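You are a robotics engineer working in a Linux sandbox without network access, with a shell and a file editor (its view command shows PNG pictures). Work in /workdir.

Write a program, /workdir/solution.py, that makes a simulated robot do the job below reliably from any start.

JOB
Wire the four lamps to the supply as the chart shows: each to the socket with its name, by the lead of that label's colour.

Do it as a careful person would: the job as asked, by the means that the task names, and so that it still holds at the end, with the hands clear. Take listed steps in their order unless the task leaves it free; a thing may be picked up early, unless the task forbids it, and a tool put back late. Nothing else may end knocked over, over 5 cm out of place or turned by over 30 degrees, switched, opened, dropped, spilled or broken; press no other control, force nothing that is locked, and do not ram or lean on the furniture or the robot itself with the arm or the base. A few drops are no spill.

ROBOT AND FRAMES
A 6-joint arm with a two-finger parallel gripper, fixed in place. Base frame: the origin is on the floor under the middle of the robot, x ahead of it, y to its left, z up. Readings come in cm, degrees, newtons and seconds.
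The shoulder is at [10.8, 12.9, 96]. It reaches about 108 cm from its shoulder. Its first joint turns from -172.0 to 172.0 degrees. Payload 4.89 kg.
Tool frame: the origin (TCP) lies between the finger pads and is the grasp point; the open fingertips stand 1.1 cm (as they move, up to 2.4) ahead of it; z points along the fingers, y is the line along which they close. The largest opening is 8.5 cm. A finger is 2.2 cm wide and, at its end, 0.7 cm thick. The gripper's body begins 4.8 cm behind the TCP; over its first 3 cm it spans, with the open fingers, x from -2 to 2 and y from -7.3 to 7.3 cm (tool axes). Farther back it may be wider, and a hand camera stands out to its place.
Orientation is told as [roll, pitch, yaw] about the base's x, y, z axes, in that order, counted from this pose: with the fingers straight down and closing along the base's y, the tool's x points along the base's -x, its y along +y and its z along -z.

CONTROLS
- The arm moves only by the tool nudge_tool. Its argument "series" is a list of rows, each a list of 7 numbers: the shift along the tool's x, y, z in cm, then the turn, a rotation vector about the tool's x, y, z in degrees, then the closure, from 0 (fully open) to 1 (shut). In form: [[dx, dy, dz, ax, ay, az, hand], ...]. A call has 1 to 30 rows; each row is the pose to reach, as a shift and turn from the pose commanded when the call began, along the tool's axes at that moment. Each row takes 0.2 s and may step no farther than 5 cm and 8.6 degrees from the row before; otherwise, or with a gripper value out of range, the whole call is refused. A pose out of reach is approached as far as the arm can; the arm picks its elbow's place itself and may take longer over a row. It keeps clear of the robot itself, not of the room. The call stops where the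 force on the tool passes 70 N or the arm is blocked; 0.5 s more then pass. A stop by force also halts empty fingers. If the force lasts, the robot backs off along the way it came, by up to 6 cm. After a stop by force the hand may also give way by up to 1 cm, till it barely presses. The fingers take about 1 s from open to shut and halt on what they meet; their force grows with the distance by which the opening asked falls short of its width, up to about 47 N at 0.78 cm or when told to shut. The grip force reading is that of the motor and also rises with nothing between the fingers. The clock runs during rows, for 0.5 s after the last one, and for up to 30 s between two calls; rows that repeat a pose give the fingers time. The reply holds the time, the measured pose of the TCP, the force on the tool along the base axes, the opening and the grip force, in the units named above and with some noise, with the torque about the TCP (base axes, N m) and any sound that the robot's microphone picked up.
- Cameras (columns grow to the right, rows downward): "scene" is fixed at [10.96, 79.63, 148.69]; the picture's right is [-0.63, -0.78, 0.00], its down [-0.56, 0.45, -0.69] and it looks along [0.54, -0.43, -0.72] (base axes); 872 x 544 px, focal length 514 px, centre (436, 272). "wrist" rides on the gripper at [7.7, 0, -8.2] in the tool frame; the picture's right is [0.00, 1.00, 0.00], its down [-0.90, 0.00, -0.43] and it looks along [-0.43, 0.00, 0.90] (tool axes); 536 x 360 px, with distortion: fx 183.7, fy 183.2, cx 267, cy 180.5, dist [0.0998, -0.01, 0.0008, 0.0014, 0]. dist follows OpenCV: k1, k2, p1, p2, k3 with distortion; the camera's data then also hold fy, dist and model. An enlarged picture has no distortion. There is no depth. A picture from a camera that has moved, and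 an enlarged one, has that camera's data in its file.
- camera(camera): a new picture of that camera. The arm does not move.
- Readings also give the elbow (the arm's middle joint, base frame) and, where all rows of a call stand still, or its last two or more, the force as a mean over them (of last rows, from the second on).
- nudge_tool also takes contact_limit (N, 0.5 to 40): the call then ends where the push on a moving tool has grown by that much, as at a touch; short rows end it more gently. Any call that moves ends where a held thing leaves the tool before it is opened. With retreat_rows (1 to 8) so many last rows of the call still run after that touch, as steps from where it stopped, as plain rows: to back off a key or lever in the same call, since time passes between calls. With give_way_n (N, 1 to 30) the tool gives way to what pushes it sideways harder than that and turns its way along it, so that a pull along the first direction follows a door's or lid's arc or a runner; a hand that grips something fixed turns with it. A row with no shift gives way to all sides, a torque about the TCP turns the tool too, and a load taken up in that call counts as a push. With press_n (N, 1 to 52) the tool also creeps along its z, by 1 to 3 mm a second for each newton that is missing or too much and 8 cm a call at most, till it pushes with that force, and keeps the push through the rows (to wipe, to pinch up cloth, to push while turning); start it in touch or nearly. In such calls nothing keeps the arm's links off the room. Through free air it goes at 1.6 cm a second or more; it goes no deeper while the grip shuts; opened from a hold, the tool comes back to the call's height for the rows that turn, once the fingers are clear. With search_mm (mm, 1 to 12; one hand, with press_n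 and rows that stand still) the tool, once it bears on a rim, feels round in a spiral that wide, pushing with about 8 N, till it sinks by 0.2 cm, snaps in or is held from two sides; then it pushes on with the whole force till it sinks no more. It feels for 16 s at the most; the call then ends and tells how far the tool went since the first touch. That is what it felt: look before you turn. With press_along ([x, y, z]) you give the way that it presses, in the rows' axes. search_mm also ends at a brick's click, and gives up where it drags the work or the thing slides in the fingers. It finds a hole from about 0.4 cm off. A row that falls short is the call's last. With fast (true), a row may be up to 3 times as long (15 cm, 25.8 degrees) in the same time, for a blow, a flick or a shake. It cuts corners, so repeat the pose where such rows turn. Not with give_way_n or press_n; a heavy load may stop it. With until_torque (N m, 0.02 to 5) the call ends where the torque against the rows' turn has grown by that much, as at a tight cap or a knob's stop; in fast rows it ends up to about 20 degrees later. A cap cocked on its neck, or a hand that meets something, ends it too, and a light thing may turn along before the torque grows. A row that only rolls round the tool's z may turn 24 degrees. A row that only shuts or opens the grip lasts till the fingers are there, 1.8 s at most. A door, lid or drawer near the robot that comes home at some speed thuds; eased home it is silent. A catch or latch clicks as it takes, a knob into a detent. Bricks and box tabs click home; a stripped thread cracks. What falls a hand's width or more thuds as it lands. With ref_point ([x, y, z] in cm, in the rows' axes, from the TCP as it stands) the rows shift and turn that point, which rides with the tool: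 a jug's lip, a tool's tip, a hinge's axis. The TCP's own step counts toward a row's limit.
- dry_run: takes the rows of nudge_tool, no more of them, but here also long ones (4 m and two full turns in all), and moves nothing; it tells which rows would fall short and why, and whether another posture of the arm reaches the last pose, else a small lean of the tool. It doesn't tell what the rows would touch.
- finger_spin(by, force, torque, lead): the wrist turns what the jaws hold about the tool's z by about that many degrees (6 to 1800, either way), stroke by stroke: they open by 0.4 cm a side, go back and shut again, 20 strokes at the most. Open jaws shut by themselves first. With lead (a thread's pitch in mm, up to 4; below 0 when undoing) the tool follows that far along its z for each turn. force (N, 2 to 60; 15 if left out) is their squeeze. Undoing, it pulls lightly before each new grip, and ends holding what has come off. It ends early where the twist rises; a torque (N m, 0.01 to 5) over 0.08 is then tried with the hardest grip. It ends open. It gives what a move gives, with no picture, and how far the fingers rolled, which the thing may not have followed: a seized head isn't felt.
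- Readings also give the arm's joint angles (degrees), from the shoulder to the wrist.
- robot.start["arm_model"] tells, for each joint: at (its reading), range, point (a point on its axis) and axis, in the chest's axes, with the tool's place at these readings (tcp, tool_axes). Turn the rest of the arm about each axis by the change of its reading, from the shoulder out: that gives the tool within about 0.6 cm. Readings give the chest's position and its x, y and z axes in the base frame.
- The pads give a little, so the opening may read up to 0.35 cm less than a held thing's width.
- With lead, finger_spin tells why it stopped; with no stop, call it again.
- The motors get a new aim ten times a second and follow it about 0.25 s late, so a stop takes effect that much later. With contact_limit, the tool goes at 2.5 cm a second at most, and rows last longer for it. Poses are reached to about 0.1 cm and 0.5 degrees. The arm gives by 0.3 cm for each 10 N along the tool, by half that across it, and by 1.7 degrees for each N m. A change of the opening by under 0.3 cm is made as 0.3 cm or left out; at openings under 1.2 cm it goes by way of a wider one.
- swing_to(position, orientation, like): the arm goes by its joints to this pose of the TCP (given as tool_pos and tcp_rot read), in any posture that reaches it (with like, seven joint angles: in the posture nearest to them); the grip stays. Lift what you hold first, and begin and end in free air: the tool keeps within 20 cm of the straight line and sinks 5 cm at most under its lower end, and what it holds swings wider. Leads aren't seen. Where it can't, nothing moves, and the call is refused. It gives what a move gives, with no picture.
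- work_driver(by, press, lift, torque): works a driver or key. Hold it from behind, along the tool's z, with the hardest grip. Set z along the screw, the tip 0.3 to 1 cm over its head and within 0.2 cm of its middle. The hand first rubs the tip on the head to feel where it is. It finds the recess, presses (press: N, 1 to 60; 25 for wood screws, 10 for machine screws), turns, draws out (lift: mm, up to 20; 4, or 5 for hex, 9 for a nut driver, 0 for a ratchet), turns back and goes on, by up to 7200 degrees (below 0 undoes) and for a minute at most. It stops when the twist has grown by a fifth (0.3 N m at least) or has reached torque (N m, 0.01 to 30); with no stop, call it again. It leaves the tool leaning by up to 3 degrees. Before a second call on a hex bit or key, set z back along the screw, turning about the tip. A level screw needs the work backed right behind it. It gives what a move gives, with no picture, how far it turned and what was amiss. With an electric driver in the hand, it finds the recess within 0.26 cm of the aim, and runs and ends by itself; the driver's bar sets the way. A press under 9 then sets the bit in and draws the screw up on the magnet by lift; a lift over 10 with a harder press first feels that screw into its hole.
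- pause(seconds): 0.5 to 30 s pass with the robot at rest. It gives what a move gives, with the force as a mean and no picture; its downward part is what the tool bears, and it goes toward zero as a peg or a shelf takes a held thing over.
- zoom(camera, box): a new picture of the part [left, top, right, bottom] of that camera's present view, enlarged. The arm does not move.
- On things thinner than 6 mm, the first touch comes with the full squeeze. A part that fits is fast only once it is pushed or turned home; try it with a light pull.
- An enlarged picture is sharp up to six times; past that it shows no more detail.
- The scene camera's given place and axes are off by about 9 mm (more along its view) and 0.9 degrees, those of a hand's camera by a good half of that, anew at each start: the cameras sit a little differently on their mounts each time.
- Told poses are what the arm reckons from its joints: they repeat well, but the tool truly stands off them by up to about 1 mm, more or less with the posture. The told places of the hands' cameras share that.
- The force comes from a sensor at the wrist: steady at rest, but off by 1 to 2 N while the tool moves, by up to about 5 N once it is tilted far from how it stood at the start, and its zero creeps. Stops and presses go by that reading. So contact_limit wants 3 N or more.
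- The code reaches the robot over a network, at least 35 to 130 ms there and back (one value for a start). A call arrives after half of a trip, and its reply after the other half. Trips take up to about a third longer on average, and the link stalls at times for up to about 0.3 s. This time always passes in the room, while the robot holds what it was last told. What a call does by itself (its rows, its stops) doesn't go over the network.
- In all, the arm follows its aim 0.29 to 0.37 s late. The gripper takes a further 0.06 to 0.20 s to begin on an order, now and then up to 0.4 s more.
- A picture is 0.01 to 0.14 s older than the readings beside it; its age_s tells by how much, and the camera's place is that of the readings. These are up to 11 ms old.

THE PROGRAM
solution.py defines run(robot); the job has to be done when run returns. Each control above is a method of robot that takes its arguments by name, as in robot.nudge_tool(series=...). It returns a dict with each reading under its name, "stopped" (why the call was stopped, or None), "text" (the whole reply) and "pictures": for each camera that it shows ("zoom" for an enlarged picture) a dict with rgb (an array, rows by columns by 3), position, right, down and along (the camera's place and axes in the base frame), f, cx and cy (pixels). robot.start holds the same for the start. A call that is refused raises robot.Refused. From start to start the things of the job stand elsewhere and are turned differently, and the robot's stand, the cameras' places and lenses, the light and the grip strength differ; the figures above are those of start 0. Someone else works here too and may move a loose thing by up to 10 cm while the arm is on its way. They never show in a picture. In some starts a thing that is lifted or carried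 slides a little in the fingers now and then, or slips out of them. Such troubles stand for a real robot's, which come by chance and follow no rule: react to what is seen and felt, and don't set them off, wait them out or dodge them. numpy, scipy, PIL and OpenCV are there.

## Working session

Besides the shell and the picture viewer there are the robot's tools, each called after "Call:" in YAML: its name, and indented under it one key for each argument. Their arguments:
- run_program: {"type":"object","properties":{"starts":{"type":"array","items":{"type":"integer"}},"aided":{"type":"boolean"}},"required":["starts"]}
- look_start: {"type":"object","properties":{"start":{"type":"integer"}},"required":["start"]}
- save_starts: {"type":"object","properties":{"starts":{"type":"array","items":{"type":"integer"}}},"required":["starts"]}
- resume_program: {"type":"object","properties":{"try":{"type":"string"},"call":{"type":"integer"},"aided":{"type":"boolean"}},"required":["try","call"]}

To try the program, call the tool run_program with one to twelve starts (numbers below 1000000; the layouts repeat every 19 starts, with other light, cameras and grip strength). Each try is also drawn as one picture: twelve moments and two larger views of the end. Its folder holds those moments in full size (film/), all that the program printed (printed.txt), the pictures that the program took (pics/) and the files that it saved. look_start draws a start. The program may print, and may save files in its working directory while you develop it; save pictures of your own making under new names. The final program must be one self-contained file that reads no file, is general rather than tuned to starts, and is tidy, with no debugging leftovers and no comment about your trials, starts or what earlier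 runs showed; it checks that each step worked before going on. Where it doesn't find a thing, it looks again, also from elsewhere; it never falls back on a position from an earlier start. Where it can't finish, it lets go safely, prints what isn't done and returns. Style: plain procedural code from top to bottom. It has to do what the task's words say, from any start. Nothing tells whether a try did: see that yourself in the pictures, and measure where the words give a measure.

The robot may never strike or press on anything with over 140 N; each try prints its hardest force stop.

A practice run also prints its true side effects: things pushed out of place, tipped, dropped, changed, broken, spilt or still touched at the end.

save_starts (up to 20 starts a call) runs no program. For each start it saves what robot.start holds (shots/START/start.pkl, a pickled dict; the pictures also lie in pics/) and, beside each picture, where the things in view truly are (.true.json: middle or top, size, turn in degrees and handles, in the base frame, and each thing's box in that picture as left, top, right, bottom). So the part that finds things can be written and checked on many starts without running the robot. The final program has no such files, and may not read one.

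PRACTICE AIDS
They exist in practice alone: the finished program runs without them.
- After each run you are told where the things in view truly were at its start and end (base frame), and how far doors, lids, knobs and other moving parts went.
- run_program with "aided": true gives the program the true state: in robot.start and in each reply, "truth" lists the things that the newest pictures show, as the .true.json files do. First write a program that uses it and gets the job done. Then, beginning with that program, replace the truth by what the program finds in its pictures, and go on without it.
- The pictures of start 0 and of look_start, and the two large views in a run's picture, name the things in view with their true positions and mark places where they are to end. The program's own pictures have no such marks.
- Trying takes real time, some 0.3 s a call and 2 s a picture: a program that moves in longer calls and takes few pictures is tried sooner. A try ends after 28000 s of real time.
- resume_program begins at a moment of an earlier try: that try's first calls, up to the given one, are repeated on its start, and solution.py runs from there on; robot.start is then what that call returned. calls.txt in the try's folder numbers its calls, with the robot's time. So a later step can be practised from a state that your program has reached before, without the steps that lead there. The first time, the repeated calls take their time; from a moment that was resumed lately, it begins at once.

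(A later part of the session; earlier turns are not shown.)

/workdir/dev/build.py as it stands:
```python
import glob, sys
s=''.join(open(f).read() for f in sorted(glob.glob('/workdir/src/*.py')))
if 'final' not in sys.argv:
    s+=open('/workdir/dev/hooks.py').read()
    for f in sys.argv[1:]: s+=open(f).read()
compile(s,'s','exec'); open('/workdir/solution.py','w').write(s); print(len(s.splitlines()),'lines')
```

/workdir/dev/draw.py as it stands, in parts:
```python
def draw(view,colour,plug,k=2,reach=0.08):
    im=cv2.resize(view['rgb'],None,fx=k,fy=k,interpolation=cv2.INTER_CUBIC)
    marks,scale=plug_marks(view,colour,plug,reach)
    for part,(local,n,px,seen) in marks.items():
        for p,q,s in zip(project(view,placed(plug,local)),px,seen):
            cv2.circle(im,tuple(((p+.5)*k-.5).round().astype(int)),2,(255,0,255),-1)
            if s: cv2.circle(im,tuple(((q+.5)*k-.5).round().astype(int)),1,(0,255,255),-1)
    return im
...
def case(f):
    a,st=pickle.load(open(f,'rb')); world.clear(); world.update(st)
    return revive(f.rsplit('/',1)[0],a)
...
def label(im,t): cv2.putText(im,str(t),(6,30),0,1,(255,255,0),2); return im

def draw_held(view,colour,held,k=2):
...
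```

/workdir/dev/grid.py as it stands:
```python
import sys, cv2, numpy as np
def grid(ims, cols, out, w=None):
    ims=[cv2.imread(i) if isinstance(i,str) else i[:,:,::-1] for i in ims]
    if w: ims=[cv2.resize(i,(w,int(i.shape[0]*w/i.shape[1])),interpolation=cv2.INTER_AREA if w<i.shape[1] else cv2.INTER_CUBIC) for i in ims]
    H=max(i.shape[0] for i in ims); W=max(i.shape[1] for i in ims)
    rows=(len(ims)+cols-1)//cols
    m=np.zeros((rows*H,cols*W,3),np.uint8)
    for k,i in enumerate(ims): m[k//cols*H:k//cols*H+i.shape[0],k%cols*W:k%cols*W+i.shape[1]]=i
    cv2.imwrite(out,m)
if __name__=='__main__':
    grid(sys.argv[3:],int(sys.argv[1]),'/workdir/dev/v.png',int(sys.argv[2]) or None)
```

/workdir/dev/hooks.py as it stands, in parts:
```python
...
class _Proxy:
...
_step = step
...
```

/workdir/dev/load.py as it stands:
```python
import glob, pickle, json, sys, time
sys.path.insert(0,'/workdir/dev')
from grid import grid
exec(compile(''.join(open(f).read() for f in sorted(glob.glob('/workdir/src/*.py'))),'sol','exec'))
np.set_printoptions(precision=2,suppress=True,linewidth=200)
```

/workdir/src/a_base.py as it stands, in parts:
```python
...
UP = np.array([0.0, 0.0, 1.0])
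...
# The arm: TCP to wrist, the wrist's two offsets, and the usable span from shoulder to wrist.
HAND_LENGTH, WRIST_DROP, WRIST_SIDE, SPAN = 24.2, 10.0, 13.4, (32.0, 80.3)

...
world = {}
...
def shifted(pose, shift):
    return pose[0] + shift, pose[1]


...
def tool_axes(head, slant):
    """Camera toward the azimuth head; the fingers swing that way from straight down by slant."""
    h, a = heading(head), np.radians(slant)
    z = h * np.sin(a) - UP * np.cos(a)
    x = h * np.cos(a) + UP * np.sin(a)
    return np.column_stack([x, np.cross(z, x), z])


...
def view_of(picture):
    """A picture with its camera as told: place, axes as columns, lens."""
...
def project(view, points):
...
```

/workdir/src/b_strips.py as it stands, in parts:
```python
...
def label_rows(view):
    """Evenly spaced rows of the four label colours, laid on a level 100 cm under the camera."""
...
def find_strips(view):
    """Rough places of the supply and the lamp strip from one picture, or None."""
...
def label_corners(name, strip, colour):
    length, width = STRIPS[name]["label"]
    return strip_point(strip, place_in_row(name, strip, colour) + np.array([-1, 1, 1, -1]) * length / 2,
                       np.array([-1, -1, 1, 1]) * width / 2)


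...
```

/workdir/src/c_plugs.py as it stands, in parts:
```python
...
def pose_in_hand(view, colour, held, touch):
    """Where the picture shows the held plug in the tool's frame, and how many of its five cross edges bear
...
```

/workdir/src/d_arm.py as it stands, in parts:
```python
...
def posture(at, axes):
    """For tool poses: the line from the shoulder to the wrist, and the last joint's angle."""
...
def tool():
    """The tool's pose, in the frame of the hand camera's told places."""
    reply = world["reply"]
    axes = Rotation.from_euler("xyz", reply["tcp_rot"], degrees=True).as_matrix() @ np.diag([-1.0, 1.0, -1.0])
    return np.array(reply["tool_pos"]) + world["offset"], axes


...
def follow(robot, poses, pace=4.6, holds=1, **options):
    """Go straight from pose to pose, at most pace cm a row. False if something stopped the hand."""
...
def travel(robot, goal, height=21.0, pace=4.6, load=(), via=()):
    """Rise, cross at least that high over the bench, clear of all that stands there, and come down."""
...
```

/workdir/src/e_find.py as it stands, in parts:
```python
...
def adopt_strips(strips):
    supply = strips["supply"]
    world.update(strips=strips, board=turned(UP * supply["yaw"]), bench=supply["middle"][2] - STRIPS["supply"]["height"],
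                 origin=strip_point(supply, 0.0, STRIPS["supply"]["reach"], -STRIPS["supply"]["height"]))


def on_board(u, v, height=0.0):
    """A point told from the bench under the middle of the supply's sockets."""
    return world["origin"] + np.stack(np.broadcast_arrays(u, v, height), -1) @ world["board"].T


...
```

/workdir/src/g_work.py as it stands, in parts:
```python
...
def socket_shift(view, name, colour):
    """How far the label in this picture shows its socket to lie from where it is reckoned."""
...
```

View /workdir/runs/013_start2/film.png

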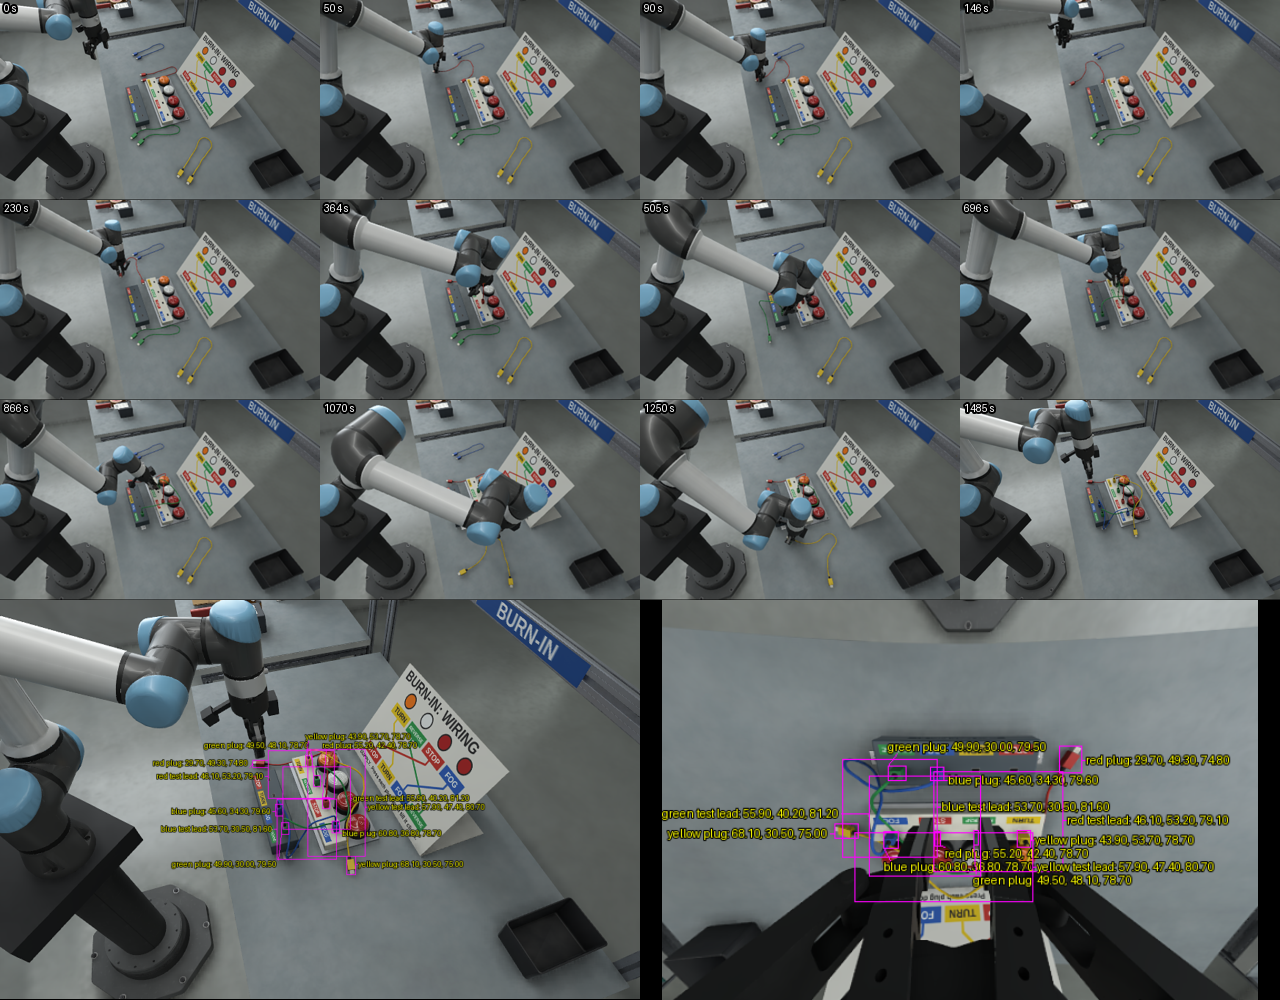

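```bash
cd /workdir && python3 - <<'E'
import pickle,numpy as np
d=pickle.load(open('shots/2/start.pkl','rb'))
for k,v in d['arm_model'].items(): print(k,v)
print(d['text'])
L=pickle.load(open('dev/layouts.pkl','rb'))
for k in list(L)[:19]:
    s=L[k]; d=pickle.load(open(f'shots/{k}/start.pkl','rb')); sh=np.add(d['chest position'],d['arm_model']['point'][0])
    if s is None: print(k,None); continue
    s=s if isinstance(s,dict) else s[0]
    m=s['supply']['middle']; y=np.radians(s['supply']['yaw']); U=np.array([np.cos(y),np.sin(y),0]);V=np.array([-U[1],U[0],0])
    r=sh-(m+3.2*V); print(k,'shoulder in board',round(r@U,1),round(r@V,1),round(r[2]+4.2,1),'yaw',round(s['supply']['yaw'],1),sh)
E
cat runs/013_start3/calls.txt | tr '\n' ';'; ls runs/013_start3/pics/*.png runs/013_start5/pics/*.png | xargs -n1 basename | tr '\n' ' '
```

```text
at [48.89, -8.69, 0.0, 116.85, 108.08, 90.01, 48.87]
range [[-170.0, 170.0], [-95.0, 112.0], [0.0, 0.0], [2.0, 164.0], [-66.0, 273.0], [-170.0, 170.0], [-175.0, 175.0]]
point [[6.0, 0.0, 0.0], [-4.4, 9.07, 0.0], [-4.4, 9.07, 0.0], [1.25, -4.38, 42.01], [25.74, 23.69, 29.8], [16.18, 32.04, 29.8], [22.74, 39.56, 19.78]]
axis [[0.0, 0.0, 1.0], [-0.7534, 0.6576, 0.0], [0.0, 0.0, 0.0], [-0.7534, 0.6576, 0.0], [0.7534, -0.6576, 0.0], [-0.6576, -0.7534, 0.0014], [-0.0007, -0.0012, -1.0]]
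slides [False, False, False, False, False, False, False]
tcp [22.73, 39.54, 5.58]
tool_axes [[-1.0, -0.0002, 0.0007], [-0.0002, 1.0, -0.0012], [-0.0007, -0.0012, -1.0]]
t: 0.0
tool_pos: [22.73, 39.53, 101.58]
tcp_rot: [-0.1, 0.0, 0.0]
contact_force: [0.0, 0.0, 0.0]
wrist_torque: [0.0, 0.0, 0.0]
grip_width: 8.53
gripper_force: 0.1
joint angles: [48.9, -8.7, 0.0, 116.8, 108.1, 90.0, 48.9]
elbow: [1.29, -4.42, 138.01]
chest position: [0.01, 0.0, 96.01]
chest axes: [[1.0, 0.0, 0.0], [0.0, 1.0, 0.0], [0.0, 0.0, 1.0]]
0 shoulder in board -15.9 -57.7 22.0 yaw -45.1 [6.010e+00 1.000e-02 9.601e+01]
1 shoulder in board 0.3 -61.3 22.0 yaw -45.2 [ 5.990e+00 -1.000e-02  9.599e+01]
3 shoulder in board -11.1 -61.7 22.0 yaw -44.5 [ 6.000e+00 -1.000e-02  9.603e+01]
5 shoulder in board -4.8 -68.1 22.0 yaw -44.4 [ 6.010e+00 -1.000e-02  9.601e+01]
6 shoulder in board 7.4 -68.2 22.0 yaw -44.7 [ 6.  0. 96.]
7 shoulder in board -10.3 -54.4 22.0 yaw -46.0 [ 6.01  0.   96.01]
8 shoulder in board 6.2 -65.6 22.0 yaw -45.7 [6.010e+00 1.000e-02 9.601e+01]
9 shoulder in board -5.6 -62.0 22.0 yaw -44.8 [5.98e+00 1.00e-02 9.60e+01]
10 shoulder in board -4.5 -61.6 22.0 yaw -45.9 [6.0e+00 1.0e-02 9.6e+01]
11 shoulder in board -13.6 -57.2 22.0 yaw -46.2 [ 6.    0.   96.03]
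14 shoulder in board -1.5 -66.8 22.0 yaw -45.1 [6.0e+00 1.0e-02 9.6e+01]
16 shoulder in board -9.1 -63.5 22.0 yaw -44.7 [ 6.    0.   96.02]
17 shoulder in board -8.9 -51.8 22.0 yaw -45.1 [ 6.    0.   96.02]
18 shoulder in board -0.3 -68.5 22.0 yaw -45.1 [5.99e+00 2.00e-02 9.60e+01]
21 shoulder in board -6.8 -53.7 22.0 yaw -44.6 [6.0e+00 1.0e-02 9.6e+01]
22 shoulder in board -14.4 -61.7 22.0 yaw -45.2 [ 5.99  0.   95.99]
23 shoulder in board 4.5 -58.1 22.0 yaw -45.2 [5.990e+00 2.000e-02 9.599e+01]
24 shoulder in board -0.0 -65.8 22.0 yaw -44.8 [ 6.02  0.   96.01]
25 shoulder in board 3.5 -68.7 22.0 yaw -44.5 [ 5.99  0.   96.01]
1 0.1 s zoom;2 0.4 s zoom;3 0.7 s zoom;4 1.0 s zoom;5 1.3 s zoom;6 1.7 s zoom;7 1.9 s zoom;8 2.2 s zoom;9 2.5 s zoom;10 5.2 s nudge_tool;11 5.3 s zoom;12 7.8 s nudge_tool;13 7.8 s zoom;14 11.3 s nudge_tool;15 11.3 s zoom;16 15.8 s nudge_tool;17 15.8 s zoom;18 18.2 s nudge_tool;19 18.3 s zoom;000_scene.png 000_wrist.png 001_zoom.png 002_zoom.png 003_zoom.png 004_zoom.png 005_zoom.png 006_zoom.png 007_zoom.png 008_zoom.png 009_zoom.png 012_zoom.png 014_zoom.png 017_zoom.png 019_zoom.png 022_zoom.png 000_scene.png 000_wrist.png 001_zoom.png 002_zoom.png 003_zoom.png 004_zoom.png 005_zoom.png 006_zoom.png 007_zoom.png 008_zoom.png 009_zoom.png 012_zoom.png 014_zoom.png 017_zoom.png 019_zoom.png 022_zoom.png 
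```

```bash
cd /workdir && cat > dev/t2.py <<'E'
exec(open('/workdir/dev/load.py').read()); exec(open('dev/draw.py').read())
ims=[]
for s in (3,5):
    fs=sorted(glob.glob(f'runs/013_start{s}/pics/*zoom.png'))
    for f in fs[:2]+fs[-5:-3]:
        im=cv2.imread(f)[:,:,::-1].copy(); j=json.load(open(f[:-3]+'json')); v=view_of({**j,'rgb':im})
        r=find_strips(v); print(f,r and r['supply'],len(label_rows(v)))
        ims.append(label(im,f[-12:]))
grid(ims,4,'dev/v.png',480)
E
python3 dev/t2.py
```

```text
runs/013_start3/pics/001_zoom.png {'order': ('red', 'yellow', 'blue', 'green'), 'middle': array([55.33, 33.68, 78.49]), 'yaw': -44.5546407044055} 78
runs/013_start3/pics/002_zoom.png {'order': ('red', 'yellow', 'blue', 'green'), 'middle': array([54.94, 33.96, 78.1 ]), 'yaw': -44.56462184550717} 36
runs/013_start3/pics/012_zoom.png {'order': ('red', 'yellow', 'blue', 'green'), 'middle': array([55.03, 34.28, 78.57]), 'yaw': -45.24207592122379} 46
runs/013_start3/pics/014_zoom.png None 0
runs/013_start5/pics/001_zoom.png {'order': ('red', 'yellow', 'blue', 'green'), 'middle': array([49.41, 44.31, 82.52]), 'yaw': -44.47280427662664} 66
runs/013_start5/pics/002_zoom.png {'order': ('red', 'yellow', 'blue', 'green'), 'middle': array([49.43, 44.3 , 82.49]), 'yaw': -44.481633252691815} 42
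runs/013_start5/pics/012_zoom.png {'order': ('red', 'yellow', 'blue', 'green'), 'middle': array([51.36, 44.94, 78.7 ]), 'yaw': -45.51415790290901} 74
runs/013_start5/pics/014_zoom.png None 0
```

View /workdir/dev/v.png

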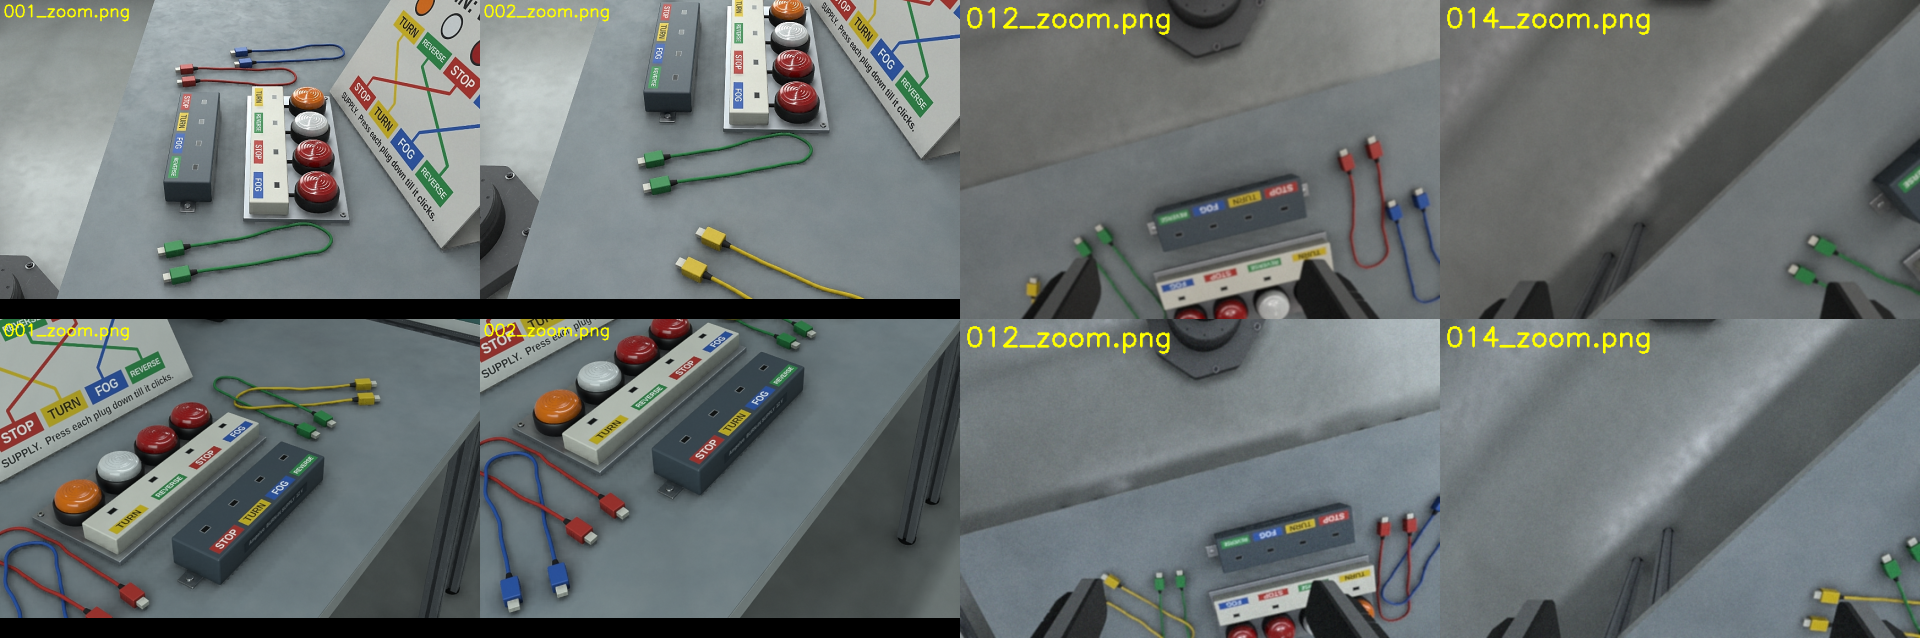

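```bash
cd /workdir && awk '/\[ 323 /,/\[ 397 /' runs/013_start2/printed.txt | cut -c1-150 | grep -v "pose_in_hand"; cat > dev/t2.py <<'E'
exec(open('/workdir/dev/load.py').read()); exec(open('dev/draw.py').read())
ims=[]
for n in (275,304,418,429):
    v,c,h,t=case(f'runs/013_start2/d{n:04d}_pose_in_hand.pkl'); p,b=pose_in_hand(v,c,h,t)
    v2={**v,'rgb':(255*(v['rgb']/255.)**0.6).astype(np.uint8)}
    ims.append(label(draw_held(v2,c,p)[0],n))
for n in (327,338):
    v,nm,c=case(f'runs/013_start2/d{n:04d}_socket_shift.pkl'); sh=socket_shift(v,nm,c)
    im=cv2.resize(v['rgb'],None,fx=2,fy=2)
    for p in project(v,label_corners(nm,world['strips'][nm],c)+sh): cv2.circle(im,tuple(((p+.5)*2-.5).round().astype(int)),3,(255,0,255),-1)
    ims.append(label(im,n))
grid(ims,3,'dev/v.png',640)
E
python3 dev/t2.py
```

```text
[ 326  496.2] line_up -> err [-0.04 -0.01 -0.01] 0.1 
[ 327  496.2] socket_shift -> [0. 0. 0.] 
[ 331  501.0] line_up -> err [0.01 0.07 0.05] 0.3 
[ 332  502.1]       step [0. 0. 0.] at [9.   1.71 8.48] F [-1.19 -0.42 -0.79] 1.81
[ 333  503.4]       step [ 0.    0.   -0.65] at [8.98 1.7  8.08] F [-1.83 -1.37  5.7 ] 1.81
[ 334  504.8]       step [-0.01 -0.01 -0.3 ] at [8.99 1.72 8.07] F [-1.92 -2.41 14.28] 1.81
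[ 335  505.9]       step [0.   0.02 0.51] at [8.98 1.7  8.08] F [-1.84 -1.41  3.6 ] 1.81
[ 335  505.9] press -> False 1.00 
[ 336  506.8]       step [0.  0.  0.6] at [9.   1.7  8.54] F [-1.13  0.   -0.2 ] 1.81
[ 337  508.4] line_up -> err [ 0.05 -0.06  0.06] 0.2 
[ 338  508.4] socket_shift -> [0. 0. 0.] 
[ 342  513.7] line_up -> err [-0.04 -0.03  0.01] 0.2 
[ 343  514.8]       step [0. 0. 0.] at [8.93 1.61 8.44] F [-1.75  0.03 -0.08] 1.81
[ 344  516.1]       step [ 0.    0.   -0.61] at [8.97 1.72 8.07] F [-1.04  0.32  6.29] 1.81
[ 345  517.4]       step [ 0.01  0.   -0.3 ] at [8.98 1.74 8.06] F [-1.35 -0.57 16.1 ] 1.81
[ 346  518.5]       step [0.03 0.12 0.5 ] at [8.97 1.73 8.06] F [-1.63 -1.62  3.2 ] 1.81
[ 346  518.5] press -> False 0.99 
[ 347  519.4]       step [0.   0.   0.61] at [8.98 1.75 8.56] F [-1.41  0.71 -0.5 ] 1.81
[ 348  520.9] line_up -> err [ 0.06  0.01 -0.  ] 0.4 
[ 349  520.9] socket_shift -> [0. 0. 0.] 
[ 351  523.5] line_up -> err [0.   0.01 0.03] 0.1 
[ 352  524.6]       step [0. 0. 0.] at [8.96 1.74 8.44] F [-1.46  0.63 -0.55] 1.81
[ 353  525.9]       step [ 0.    0.   -0.62] at [8.99 1.78 8.06] F [-1.82 -0.14  7.39] 1.81
[ 354  527.2]       step [-0.   -0.01 -0.3 ] at [8.99 1.78 8.06] F [-1.61  0.56 14.14] 1.81
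[ 355  528.3]       step [0.03 0.05 0.51] at [8.99 1.78 8.07] F [-1.91  0.64  0.4 ] 1.81
[ 355  528.3] press -> False 1.00 
[ 356  529.2]       step [0.  0.  0.6] at [8.98 1.75 8.59] F [-1.63  0.07 -0.8 ] 1.81
[ 357  530.8] line_up -> err [-0.06  0.03  0.02] 0.1 
[ 358  530.8] socket_shift -> [0. 0. 0.] 
[ 362  536.0] line_up -> err [-0.06 -0.09  0.03] 0.4 
[ 363  537.1]       step [0. 0. 0.] at [8.92 1.48 8.43] F [-1.85 -0.29 -0.43] 1.81
[ 364  538.4]       step [ 0.    0.   -0.63] at [8.91 1.53 8.  ] F [-1.86 -1.4   7.65] 1.81
[ 365  539.5]       step [-0.01  0.05  0.17] at [8.94 1.63 7.96] F [-1.34  0.22  2.  ] 1.81
[ 365  539.5] press -> False 0.96 
[ 366  540.5]       step [0.   0.   0.64] at [8.9  1.54 8.49] F [-1.27 -0.28 -0.4 ] 1.81
[ 367  542.0] line_up -> err [-0.01  0.02  0.01] 0.2 
[ 368  542.0] socket_shift -> [0. 0. 0.] 
[ 370  544.8] line_up -> err [0.02 0.   0.02] 0.3 
[ 371  545.9]       step [0. 0. 0.] at [8.97 1.71 8.4 ] F [-1.45  0.24  0.11] 1.81
[ 372  547.2]       step [ 0.    0.   -0.62] at [8.97 1.72 8.06] F [-1.95 -1.57  7.46] 1.81
[ 373  548.5]       step [-0.01 -0.02 -0.3 ] at [8.97 1.73 8.05] F [-2.35 -3.18 13.76] 1.81
[ 374  549.6]       step [0.01 0.04 0.54] at [8.97 1.73 8.06] F [-1.56 -0.42  0.7 ] 1.81
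[ 374  549.6] press -> False 1.04 
[ 375  550.6]       step [0.   0.   0.56] at [8.97 1.72 8.6 ] F [-1.06  0.21 -0.6 ] 1.81
[ 376  552.1] line_up -> err [-0.02 -0.01 -0.04] 0.5 
[ 377  552.1] socket_shift -> [0. 0. 0.] 
[ 379  554.2] line_up -> err [-0.   -0.03  0.08] 0.5 
[ 380  555.3]       step [0. 0. 0.] at [8.97 1.4  8.46] F [-0.98 -0.19 -0.48] 1.81
[ 381  556.8]       step [ 0.    0.   -0.67] at [8.92 1.41 8.07] F [-1.7  -1.35  6.1 ] 1.81
[ 382  558.1]       step [-0.01 -0.01 -0.3 ] at [8.93 1.44 8.05] F [-2.25 -2.85 16.2 ] 1.81
[ 383  559.2]       step [-0.03  0.06  0.53] at [8.92 1.42 8.08] F [-1.77 -0.63  1.  ] 1.81
[ 383  559.2] press -> False 1.02 
[ 384  560.1]       step [0.   0.   0.58] at [8.97 1.41 8.55] F [-1.48  0.22 -0.2 ] 1.81
[ 385  561.6] line_up -> err [-0.06  0.    0.  ] 0.3 
[ 386  561.6] socket_shift -> [0. 0. 0.] 
[ 390  567.0] line_up -> err [-0.06 -0.02 -0.06] 0.3 
[ 391  568.2]       step [0. 0. 0.] at [8.99 1.68 8.36] F [-1.14  0.08 -0.57] 1.81
[ 392  569.5]       step [ 0.    0.   -0.54] at [8.97 1.65 8.  ] F [-2.36 -2.34  4.74] 1.81
[ 393  570.8]       step [-0.01 -0.03 -0.3 ] at [8.94 1.64 7.81] F [-2.92 -1.87  7.19] 1.81
[ 394  572.1]       step [-0.02 -0.02 -0.3 ] at [8.94 1.66 7.63] F [-2.45 -2.13 10.42] 1.81
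[ 395  573.5]       step [-0.02 -0.03 -0.3 ] at [8.94 1.65 7.49] F [-2.69 -3.19 16.58] 1.81
[ 396  573.5]   ! nudge_tool None snap F [-2.0, 0.1, 16.5] w 1.81
[ 396  574.8]       step [-0.02 -0.04 -0.45] at [8.91 1.65 7.06] F [-1.66 -1.4  17.65] 1.81
[ 397  575.9]       step [-0.01  0.08  0.56] at [8.91 1.63 7.07] F [-1.56 -0.7   1.1 ] 1.81
```

View /workdir/dev/v.png

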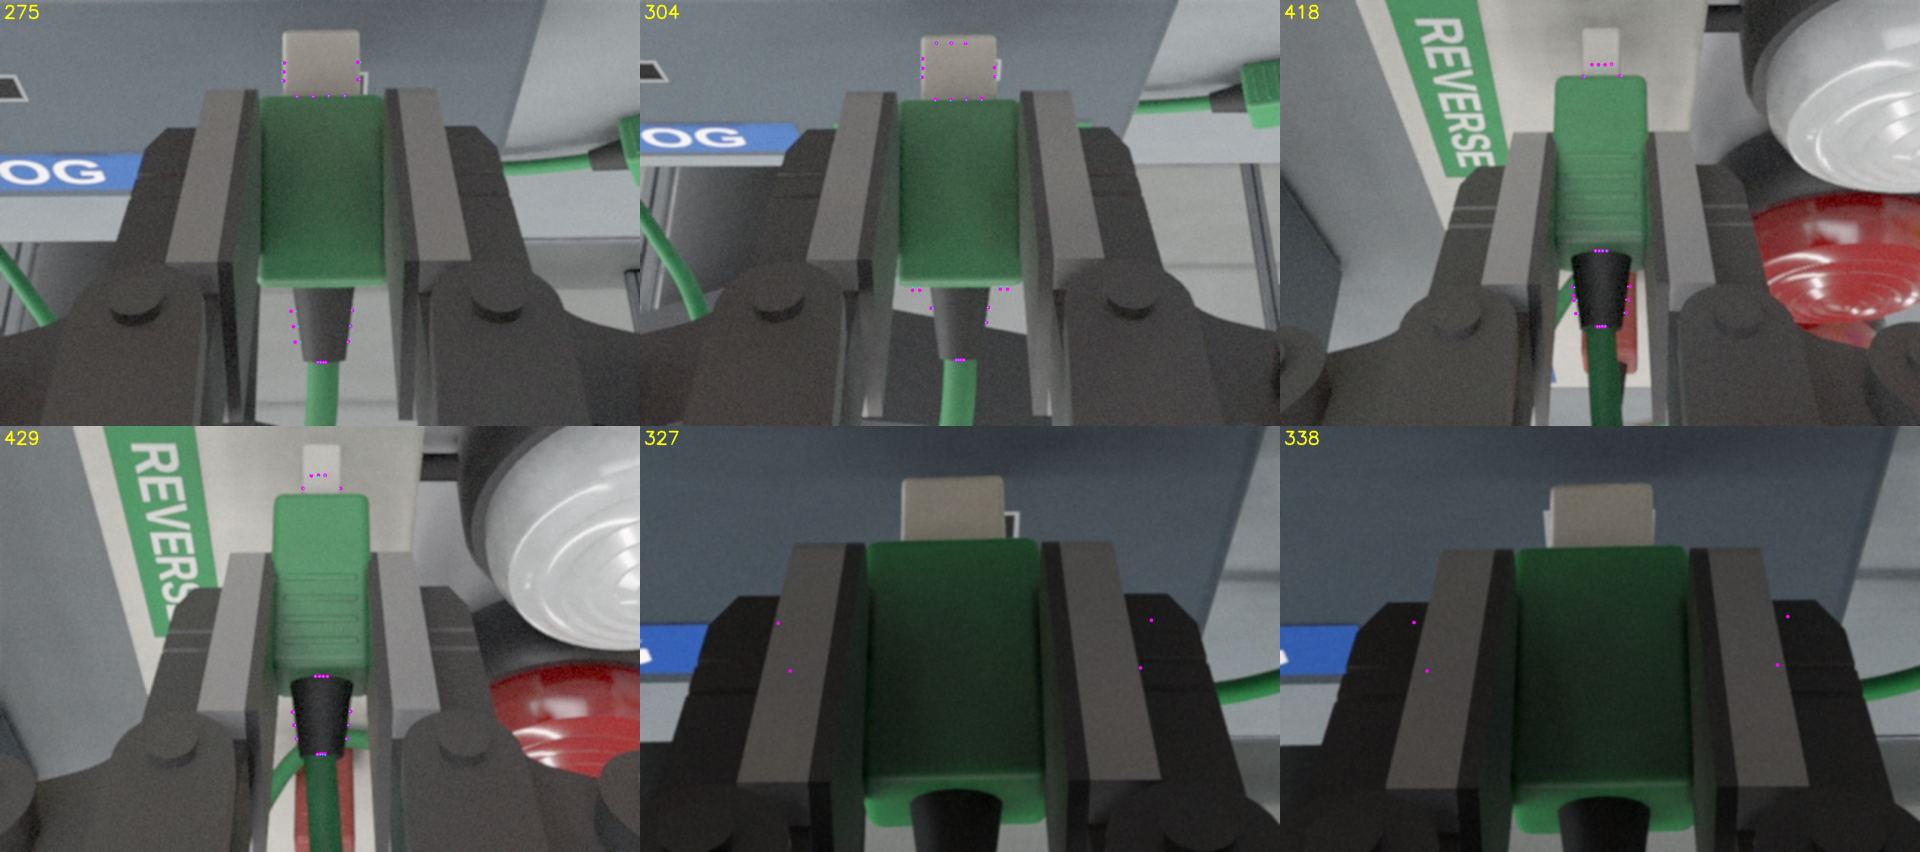

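```bash
cd /workdir && sed -i 's/(32.0, 80.3)/(20.0, 80.3)/' src/a_base.py && cat > dev/e9.py <<'E'

def run(robot):
    robot=_Proxy(robot)
    world.update(reply=robot.start, offset=np.zeros(3), mount=np.zeros(6), opening=1.8, heard="", seated=set(),
                 lens=view_of(robot.start["pictures"]["wrist"]),
                 shoulder=np.add(robot.start["chest position"], robot.start["arm_model"]["point"][0]))
    adopt_strips({'lamp':{'order':('yellow','green','red','blue'),'middle':np.array([50.41,43.27,77.41]),'yaw':-44.87},'supply':{'order':('red','yellow','blue','green'),'middle':np.array([41.3,34.13,78.28]),'yaw':-44.87}})
    B=world['board']
    for u,v,z,sl in ((-9,-1.2,8,-30),(-9,-2,8,-48),(-9,-8,12,-30),(-9,-8,12,-48),(-9,-12,12,-30)):
        g=(on_board(u,v,z+3),tool_axes(-134.87,sl)); ok=travel(robot,g,12,2.5)
        print((u,v,z,sl),ok,np.linalg.norm(posture(*g)[0]).round(1),(tool()[0]-g[0])@B,world['reply']['joint angles'],world['reply']['stopped'])
    rng=np.random.default_rng(0)
    for trial in range(6):
        g=(on_board(rng.uniform(-9,9),[-1.2,11.3][trial%2],13),tool_axes(-134.87,-30))
        follow(robot,[shifted(g,B@[0,-1.7,0])],2.5); follow(robot,[g],1.0,holds=2)
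        print('trial',trial,((tool()[0]-g[0])@B).round(3).tolist())
        for k in range(5):
            e=(g[0]-tool()[0])*[1,1,0]*(0 if trial<2 else 1 if trial<4 else 0.6); p=tool()[0]
            _step(robot,e-0.15*UP,1); print('   asked',(e@B).round(3).tolist(),'went',((tool()[0]-p)@B).round(3).tolist(),'err',((tool()[0]-g[0])@B)[:2].round(3).tolist())
        for k in range(3):
            p=tool()[0]; _step(robot,0*UP,1); print('   still went',((tool()[0]-p)@B).round(3).tolist())
    for d in [0.04]*5+[-0.04]*8:
        p=tool()[0]; _step(robot,B@[0,d,0],1); print('   V',d,'went',((tool()[0]-p)@B).round(3).tolist())
E
python3 dev/build.py dev/e9.py
```

```text
1293 lines
```

Call:
run_program:
  starts: [2]

```text
start 2: the program ran to its end; ended at 100 s after 78 calls; force stops 0; side effects: none; picture: runs/014_start2/film.png
truly, at the start (base frame, cm): blue test lead middle [26.5, 83.2, 74.3]; blue plug middle [18.7, 73.0, 74.7], turned -26.0 degrees; blue plug middle [23.0, 70.9, 74.7], turned -26.0 degrees; red test lead middle [43.8, 65.6, 74.3]; red plug middle [33.7, 58.3, 74.7], turned -51.0 degrees; red plug middle [36.8, 54.6, 74.7], turned -51.0 degrees; green test lead middle [61.1, 28.2, 74.3]; green plug middle [50.9, 19.8, 74.7], turned -15.0 degrees; green plug middle [55.5, 18.5, 74.7], turned -15.0 degrees; yellow test lead middle [82.4, 25.9, 74.3]; yellow plug middle [78.2, 13.8, 74.7], turned -9.0 degrees; yellow plug middle [82.9, 13.1, 74.7], turned -9.0 degrees
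truly, at the end (base frame, cm): blue test lead middle [26.5, 83.2, 74.3]; blue plug middle [18.7, 73.0, 74.7], turned -26.0 degrees; blue plug middle [23.0, 70.9, 74.7], turned -26.0 degrees; red test lead middle [43.8, 65.6, 74.3]; green test lead middle [61.1, 28.2, 74.3]; green plug middle [50.9, 19.8, 74.7], turned -15.0 degrees; green plug middle [55.5, 18.5, 74.7], turned -15.0 degrees; yellow test lead middle [82.4, 25.9, 74.3]; yellow plug middle [78.2, 13.8, 74.7], turned -9.0 degrees; yellow plug middle [82.9, 13.1, 74.7], turned -9.0 degrees; wiring chart middle [73.3, 62.3, 87.3], turned -42.0 degrees
0, 0.0]
   still went [0.0, 0.0, 0.0]
trial 2 [-0.006, 0.013, 0.01]
   asked [0.006, -0.013, 0.0] went [-0.007, 0.007, -0.12] err [-0.013, 0.02]
   asked [0.013, -0.02, 0.0] went [-0.007, -0.035, -0.17] err [-0.02, -0.015]
   asked [0.02, 0.015, 0.0] went [0.113, 0.014, -0.11] err [0.093, -0.002]
   asked [-0.093, 0.002, 0.0] went [-0.12, 0.007, -0.23] err [-0.027, 0.006]
   asked [0.027, -0.006, 0.0] went [-0.007, -0.007, -0.09] err [-0.034, -0.001]
   still went [0.0, 0.0, 0.0]
   still went [0.0, 0.0, 0.0]
   still went [0.0, 0.0, 0.0]
trial 3 [0.01, 0.001, -0.01]
   asked [-0.01, -0.001, 0.0] went [0.021, 0.021, -0.09] err [0.031, 0.022]
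   asked [-0.031, -0.022, 0.0] went [-0.135, -0.092, -0.23] err [-0.104, -0.069]
   asked [0.104, 0.069, 0.0] went [0.127, 0.085, -0.09] err [0.024, 0.015]
   asked [-0.024, -0.015, 0.0] went [-0.021, -0.007, -0.19] err [0.003, 0.008]
   asked [-0.003, -0.008, 0.0] went [0.007, 0.007, -0.12] err [0.01, 0.015]
   still went [0.0, 0.0, 0.01]
   still went [0.0, 0.0, 0.0]
   still went [0.0, 0.0, 0.0]
trial 4 [-0.006, 0.01, 0.03]
   asked [0.003, -0.006, 0.0] went [0.007, 0.021, -0.19] err [0.001, 0.031]
   asked [-0.001, -0.018, 0.0] went [-0.028, 0.0, -0.11] err [-0.027, 0.031]
   asked [0.016, -0.018, 0.0] went [0.007, -0.007, -0.2] err [-0.02, 0.024]
   asked [0.012, -0.014, 0.0] went [0.127, -0.057, -0.09] err [0.107, -0.033]
   asked [-0.064, 0.02, 0.0] went [-0.099, 0.057, -0.2] err [0.008, 0.024]
   still went [-0.007, -0.007, -0.01]
   still went [0.0, 0.0, 0.0]
   still went [0.0, 0.0, 0.0]
trial 5 [0.021, 0.014, -0.04]
   asked [-0.013, -0.009, 0.0] went [-0.014, -0.014, -0.1] err [0.007, 0.0]
   asked [-0.004, -0.0, 0.0] went [0.007, 0.007, -0.19] err [0.014, 0.007]
   asked [-0.008, -0.004, 0.0] went [0.0, 0.0, -0.12] err [0.014, 0.007]
   asked [-0.008, -0.004, 0.0] went [0.007, -0.007, -0.2] err [0.021, 0.0]
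   asked [-0.013, -0.0, 0.0] went [-0.021, -0.007, -0.1] err [-0.0, -0.007]
   still went [0.0, 0.0, 0.0]
   still went [0.0, 0.0, 0.0]
   still went [0.0, 0.0, 0.0]
   V 0.04 went [0.0, 0.0, 0.0]
   V 0.04 went [0.0, 0.0, 0.0]
   V 0.04 went [-0.056, 0.156, 0.0]
   V 0.04 went [0.007, -0.007, 0.0]
   V 0.04 went [0.0, 0.0, 0.0]
   V -0.04 went [0.0, 0.0, 0.0]
   V -0.04 went [0.0, 0.0, 0.0]
   V -0.04 went [0.0, 0.0, 0.0]
   V -0.04 went [0.049, -0.134, -0.01]
   V -0.04 went [-0.007, 0.007, 0.0]
   V -0.04 went [0.014, -0.099, 0.02]
   V -0.04 went [-0.007, 0.007, 0.0]
   V -0.04 went [0.0, 0.0, 0.0]
```

```bash
cd /workdir; cat runs/014_start2/printed.txt
```

```text
(-9, -1.2, 8, -30) True 29.2 [-0.05  0.03  0.01] [37.3, 16.8, 0.0, 138.1, 184.6, 86.2, -7.0] None
(-9, -2, 8, -48) True 23.8 [ 0.03  0.   -0.01] [35.2, 29.8, 0.0, 146.5, 224.1, 82.5, -6.5] None
(-9, -8, 12, -30) True 23.5 [-0.01 -0.02  0.05] [35.5, 1.5, 0.0, 146.8, 177.9, 85.4, -8.5] None
(-9, -8, 12, -48) True 17.4 [-0.05 -0.02 -0.02] [33.1, 16.5, 0.0, 155.9, 219.7, 81.1, -7.9] None
(-9, -12, 12, -30) True 19.6 [ 0.01 -0.   -0.08] [34.0, -4.3, 0.0, 152.7, 178.0, 84.6, -9.6] None
trial 0 [-0.007, -0.047, -0.01]
   asked [0.0, 0.0, 0.0] went [-0.014, -0.014, -0.12] err [-0.021, -0.061]
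   asked [0.0, 0.0, 0.0] went [-0.007, 0.007, -0.19] err [-0.028, -0.054]
   asked [0.0, 0.0, 0.0] went [0.0, 0.0, -0.1] err [-0.028, -0.054]
   asked [0.0, 0.0, 0.0] went [0.007, -0.021, -0.19] err [-0.021, -0.075]
   asked [0.0, 0.0, 0.0] went [0.007, 0.021, -0.09] err [-0.014, -0.054]
   still went [0.0, 0.0, 0.0]
   still went [0.0, 0.0, 0.0]
   still went [0.0, 0.0, 0.0]
trial 1 [0.012, 0.055, 0.0]
   asked [0.0, 0.0, 0.0] went [0.028, -0.042, -0.09] err [0.04, 0.012]
   asked [0.0, 0.0, 0.0] went [-0.007, 0.021, -0.22] err [0.033, 0.033]
   asked [0.0, 0.0, 0.0] went [-0.014, 0.028, -0.08] err [0.019, 0.062]
   asked [0.0, 0.0, 0.0] went [0.007, -0.021, -0.19] err [0.026, 0.04]
   asked [0.0, 0.0, 0.0] went [0.007, 0.007, -0.12] err [0.033, 0.047]
   still went [0.0, 0.0, 0.0]
   still went [0.0, 0.0, 0.0]
   still went [0.0, 0.0, 0.0]
trial 2 [-0.006, 0.013, 0.01]
   asked [0.006, -0.013, 0.0] went [-0.007, 0.007, -0.12] err [-0.013, 0.02]
   asked [0.013, -0.02, 0.0] went [-0.007, -0.035, -0.17] err [-0.02, -0.015]
   asked [0.02, 0.015, 0.0] went [0.113, 0.014, -0.11] err [0.093, -0.002]
   asked [-0.093, 0.002, 0.0] went [-0.12, 0.007, -0.23] err [-0.027, 0.006]
   asked [0.027, -0.006, 0.0] went [-0.007, -0.007, -0.09] err [-0.034, -0.001]
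   still went [0.0, 0.0, 0.0]
   still went [0.0, 0.0, 0.0]
   still went [0.0, 0.0, 0.0]
trial 3 [0.01, 0.001, -0.01]
   asked [-0.01, -0.001, 0.0] went [0.021, 0.021, -0.09] err [0.031, 0.022]
   asked [-0.031, -0.022, 0.0] went [-0.135, -0.092, -0.23] err [-0.104, -0.069]
   asked [0.104, 0.069, 0.0] went [0.127, 0.085, -0.09] err [0.024, 0.015]
   asked [-0.024, -0.015, 0.0] went [-0.021, -0.007, -0.19] err [0.003, 0.008]
   asked [-0.003, -0.008, 0.0] went [0.007, 0.007, -0.12] err [0.01, 0.015]
   still went [0.0, 0.0, 0.01]
   still went [0.0, 0.0, 0.0]
   still went [0.0, 0.0, 0.0]
trial 4 [-0.006, 0.01, 0.03]
   asked [0.003, -0.006, 0.0] went [0.007, 0.021, -0.19] err [0.001, 0.031]
   asked [-0.001, -0.018, 0.0] went [-0.028, 0.0, -0.11] err [-0.027, 0.031]
   asked [0.016, -0.018, 0.0] went [0.007, -0.007, -0.2] err [-0.02, 0.024]
   asked [0.012, -0.014, 0.0] went [0.127, -0.057, -0.09] err [0.107, -0.033]
   asked [-0.064, 0.02, 0.0] went [-0.099, 0.057, -0.2] err [0.008, 0.024]
   still went [-0.007, -0.007, -0.01]
   still went [0.0, 0.0, 0.0]
   still went [0.0, 0.0, 0.0]
trial 5 [0.021, 0.014, -0.04]
   asked [-0.013, -0.009, 0.0] went [-0.014, -0.014, -0.1] err [0.007, 0.0]
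   asked [-0.004, -0.0, 0.0] went [0.007, 0.007, -0.19] err [0.014, 0.007]
   asked [-0.008, -0.004, 0.0] went [0.0, 0.0, -0.12] err [0.014, 0.007]
   asked [-0.008, -0.004, 0.0] went [0.007, -0.007, -0.2] err [0.021, 0.0]
   asked [-0.013, -0.0, 0.0] went [-0.021, -0.007, -0.1] err [-0.0, -0.007]
   still went [0.0, 0.0, 0.0]
   still went [0.0, 0.0, 0.0]
   still went [0.0, 0.0, 0.0]
   V 0.04 went [0.0, 0.0, 0.0]
   V 0.04 went [0.0, 0.0, 0.0]
   V 0.04 went [-0.056, 0.156, 0.0]
   V 0.04 went [0.007, -0.007, 0.0]
   V 0.04 went [0.0, 0.0, 0.0]
   V -0.04 went [0.0, 0.0, 0.0]
   V -0.04 went [0.0, 0.0, 0.0]
   V -0.04 went [0.0, 0.0, 0.0]
   V -0.04 went [0.049, -0.134, -0.01]
   V -0.04 went [-0.007, 0.007, 0.0]
   V -0.04 went [0.014, -0.099, 0.02]
   V -0.04 went [-0.007, 0.007, 0.0]
   V -0.04 went [0.0, 0.0, 0.0]
```

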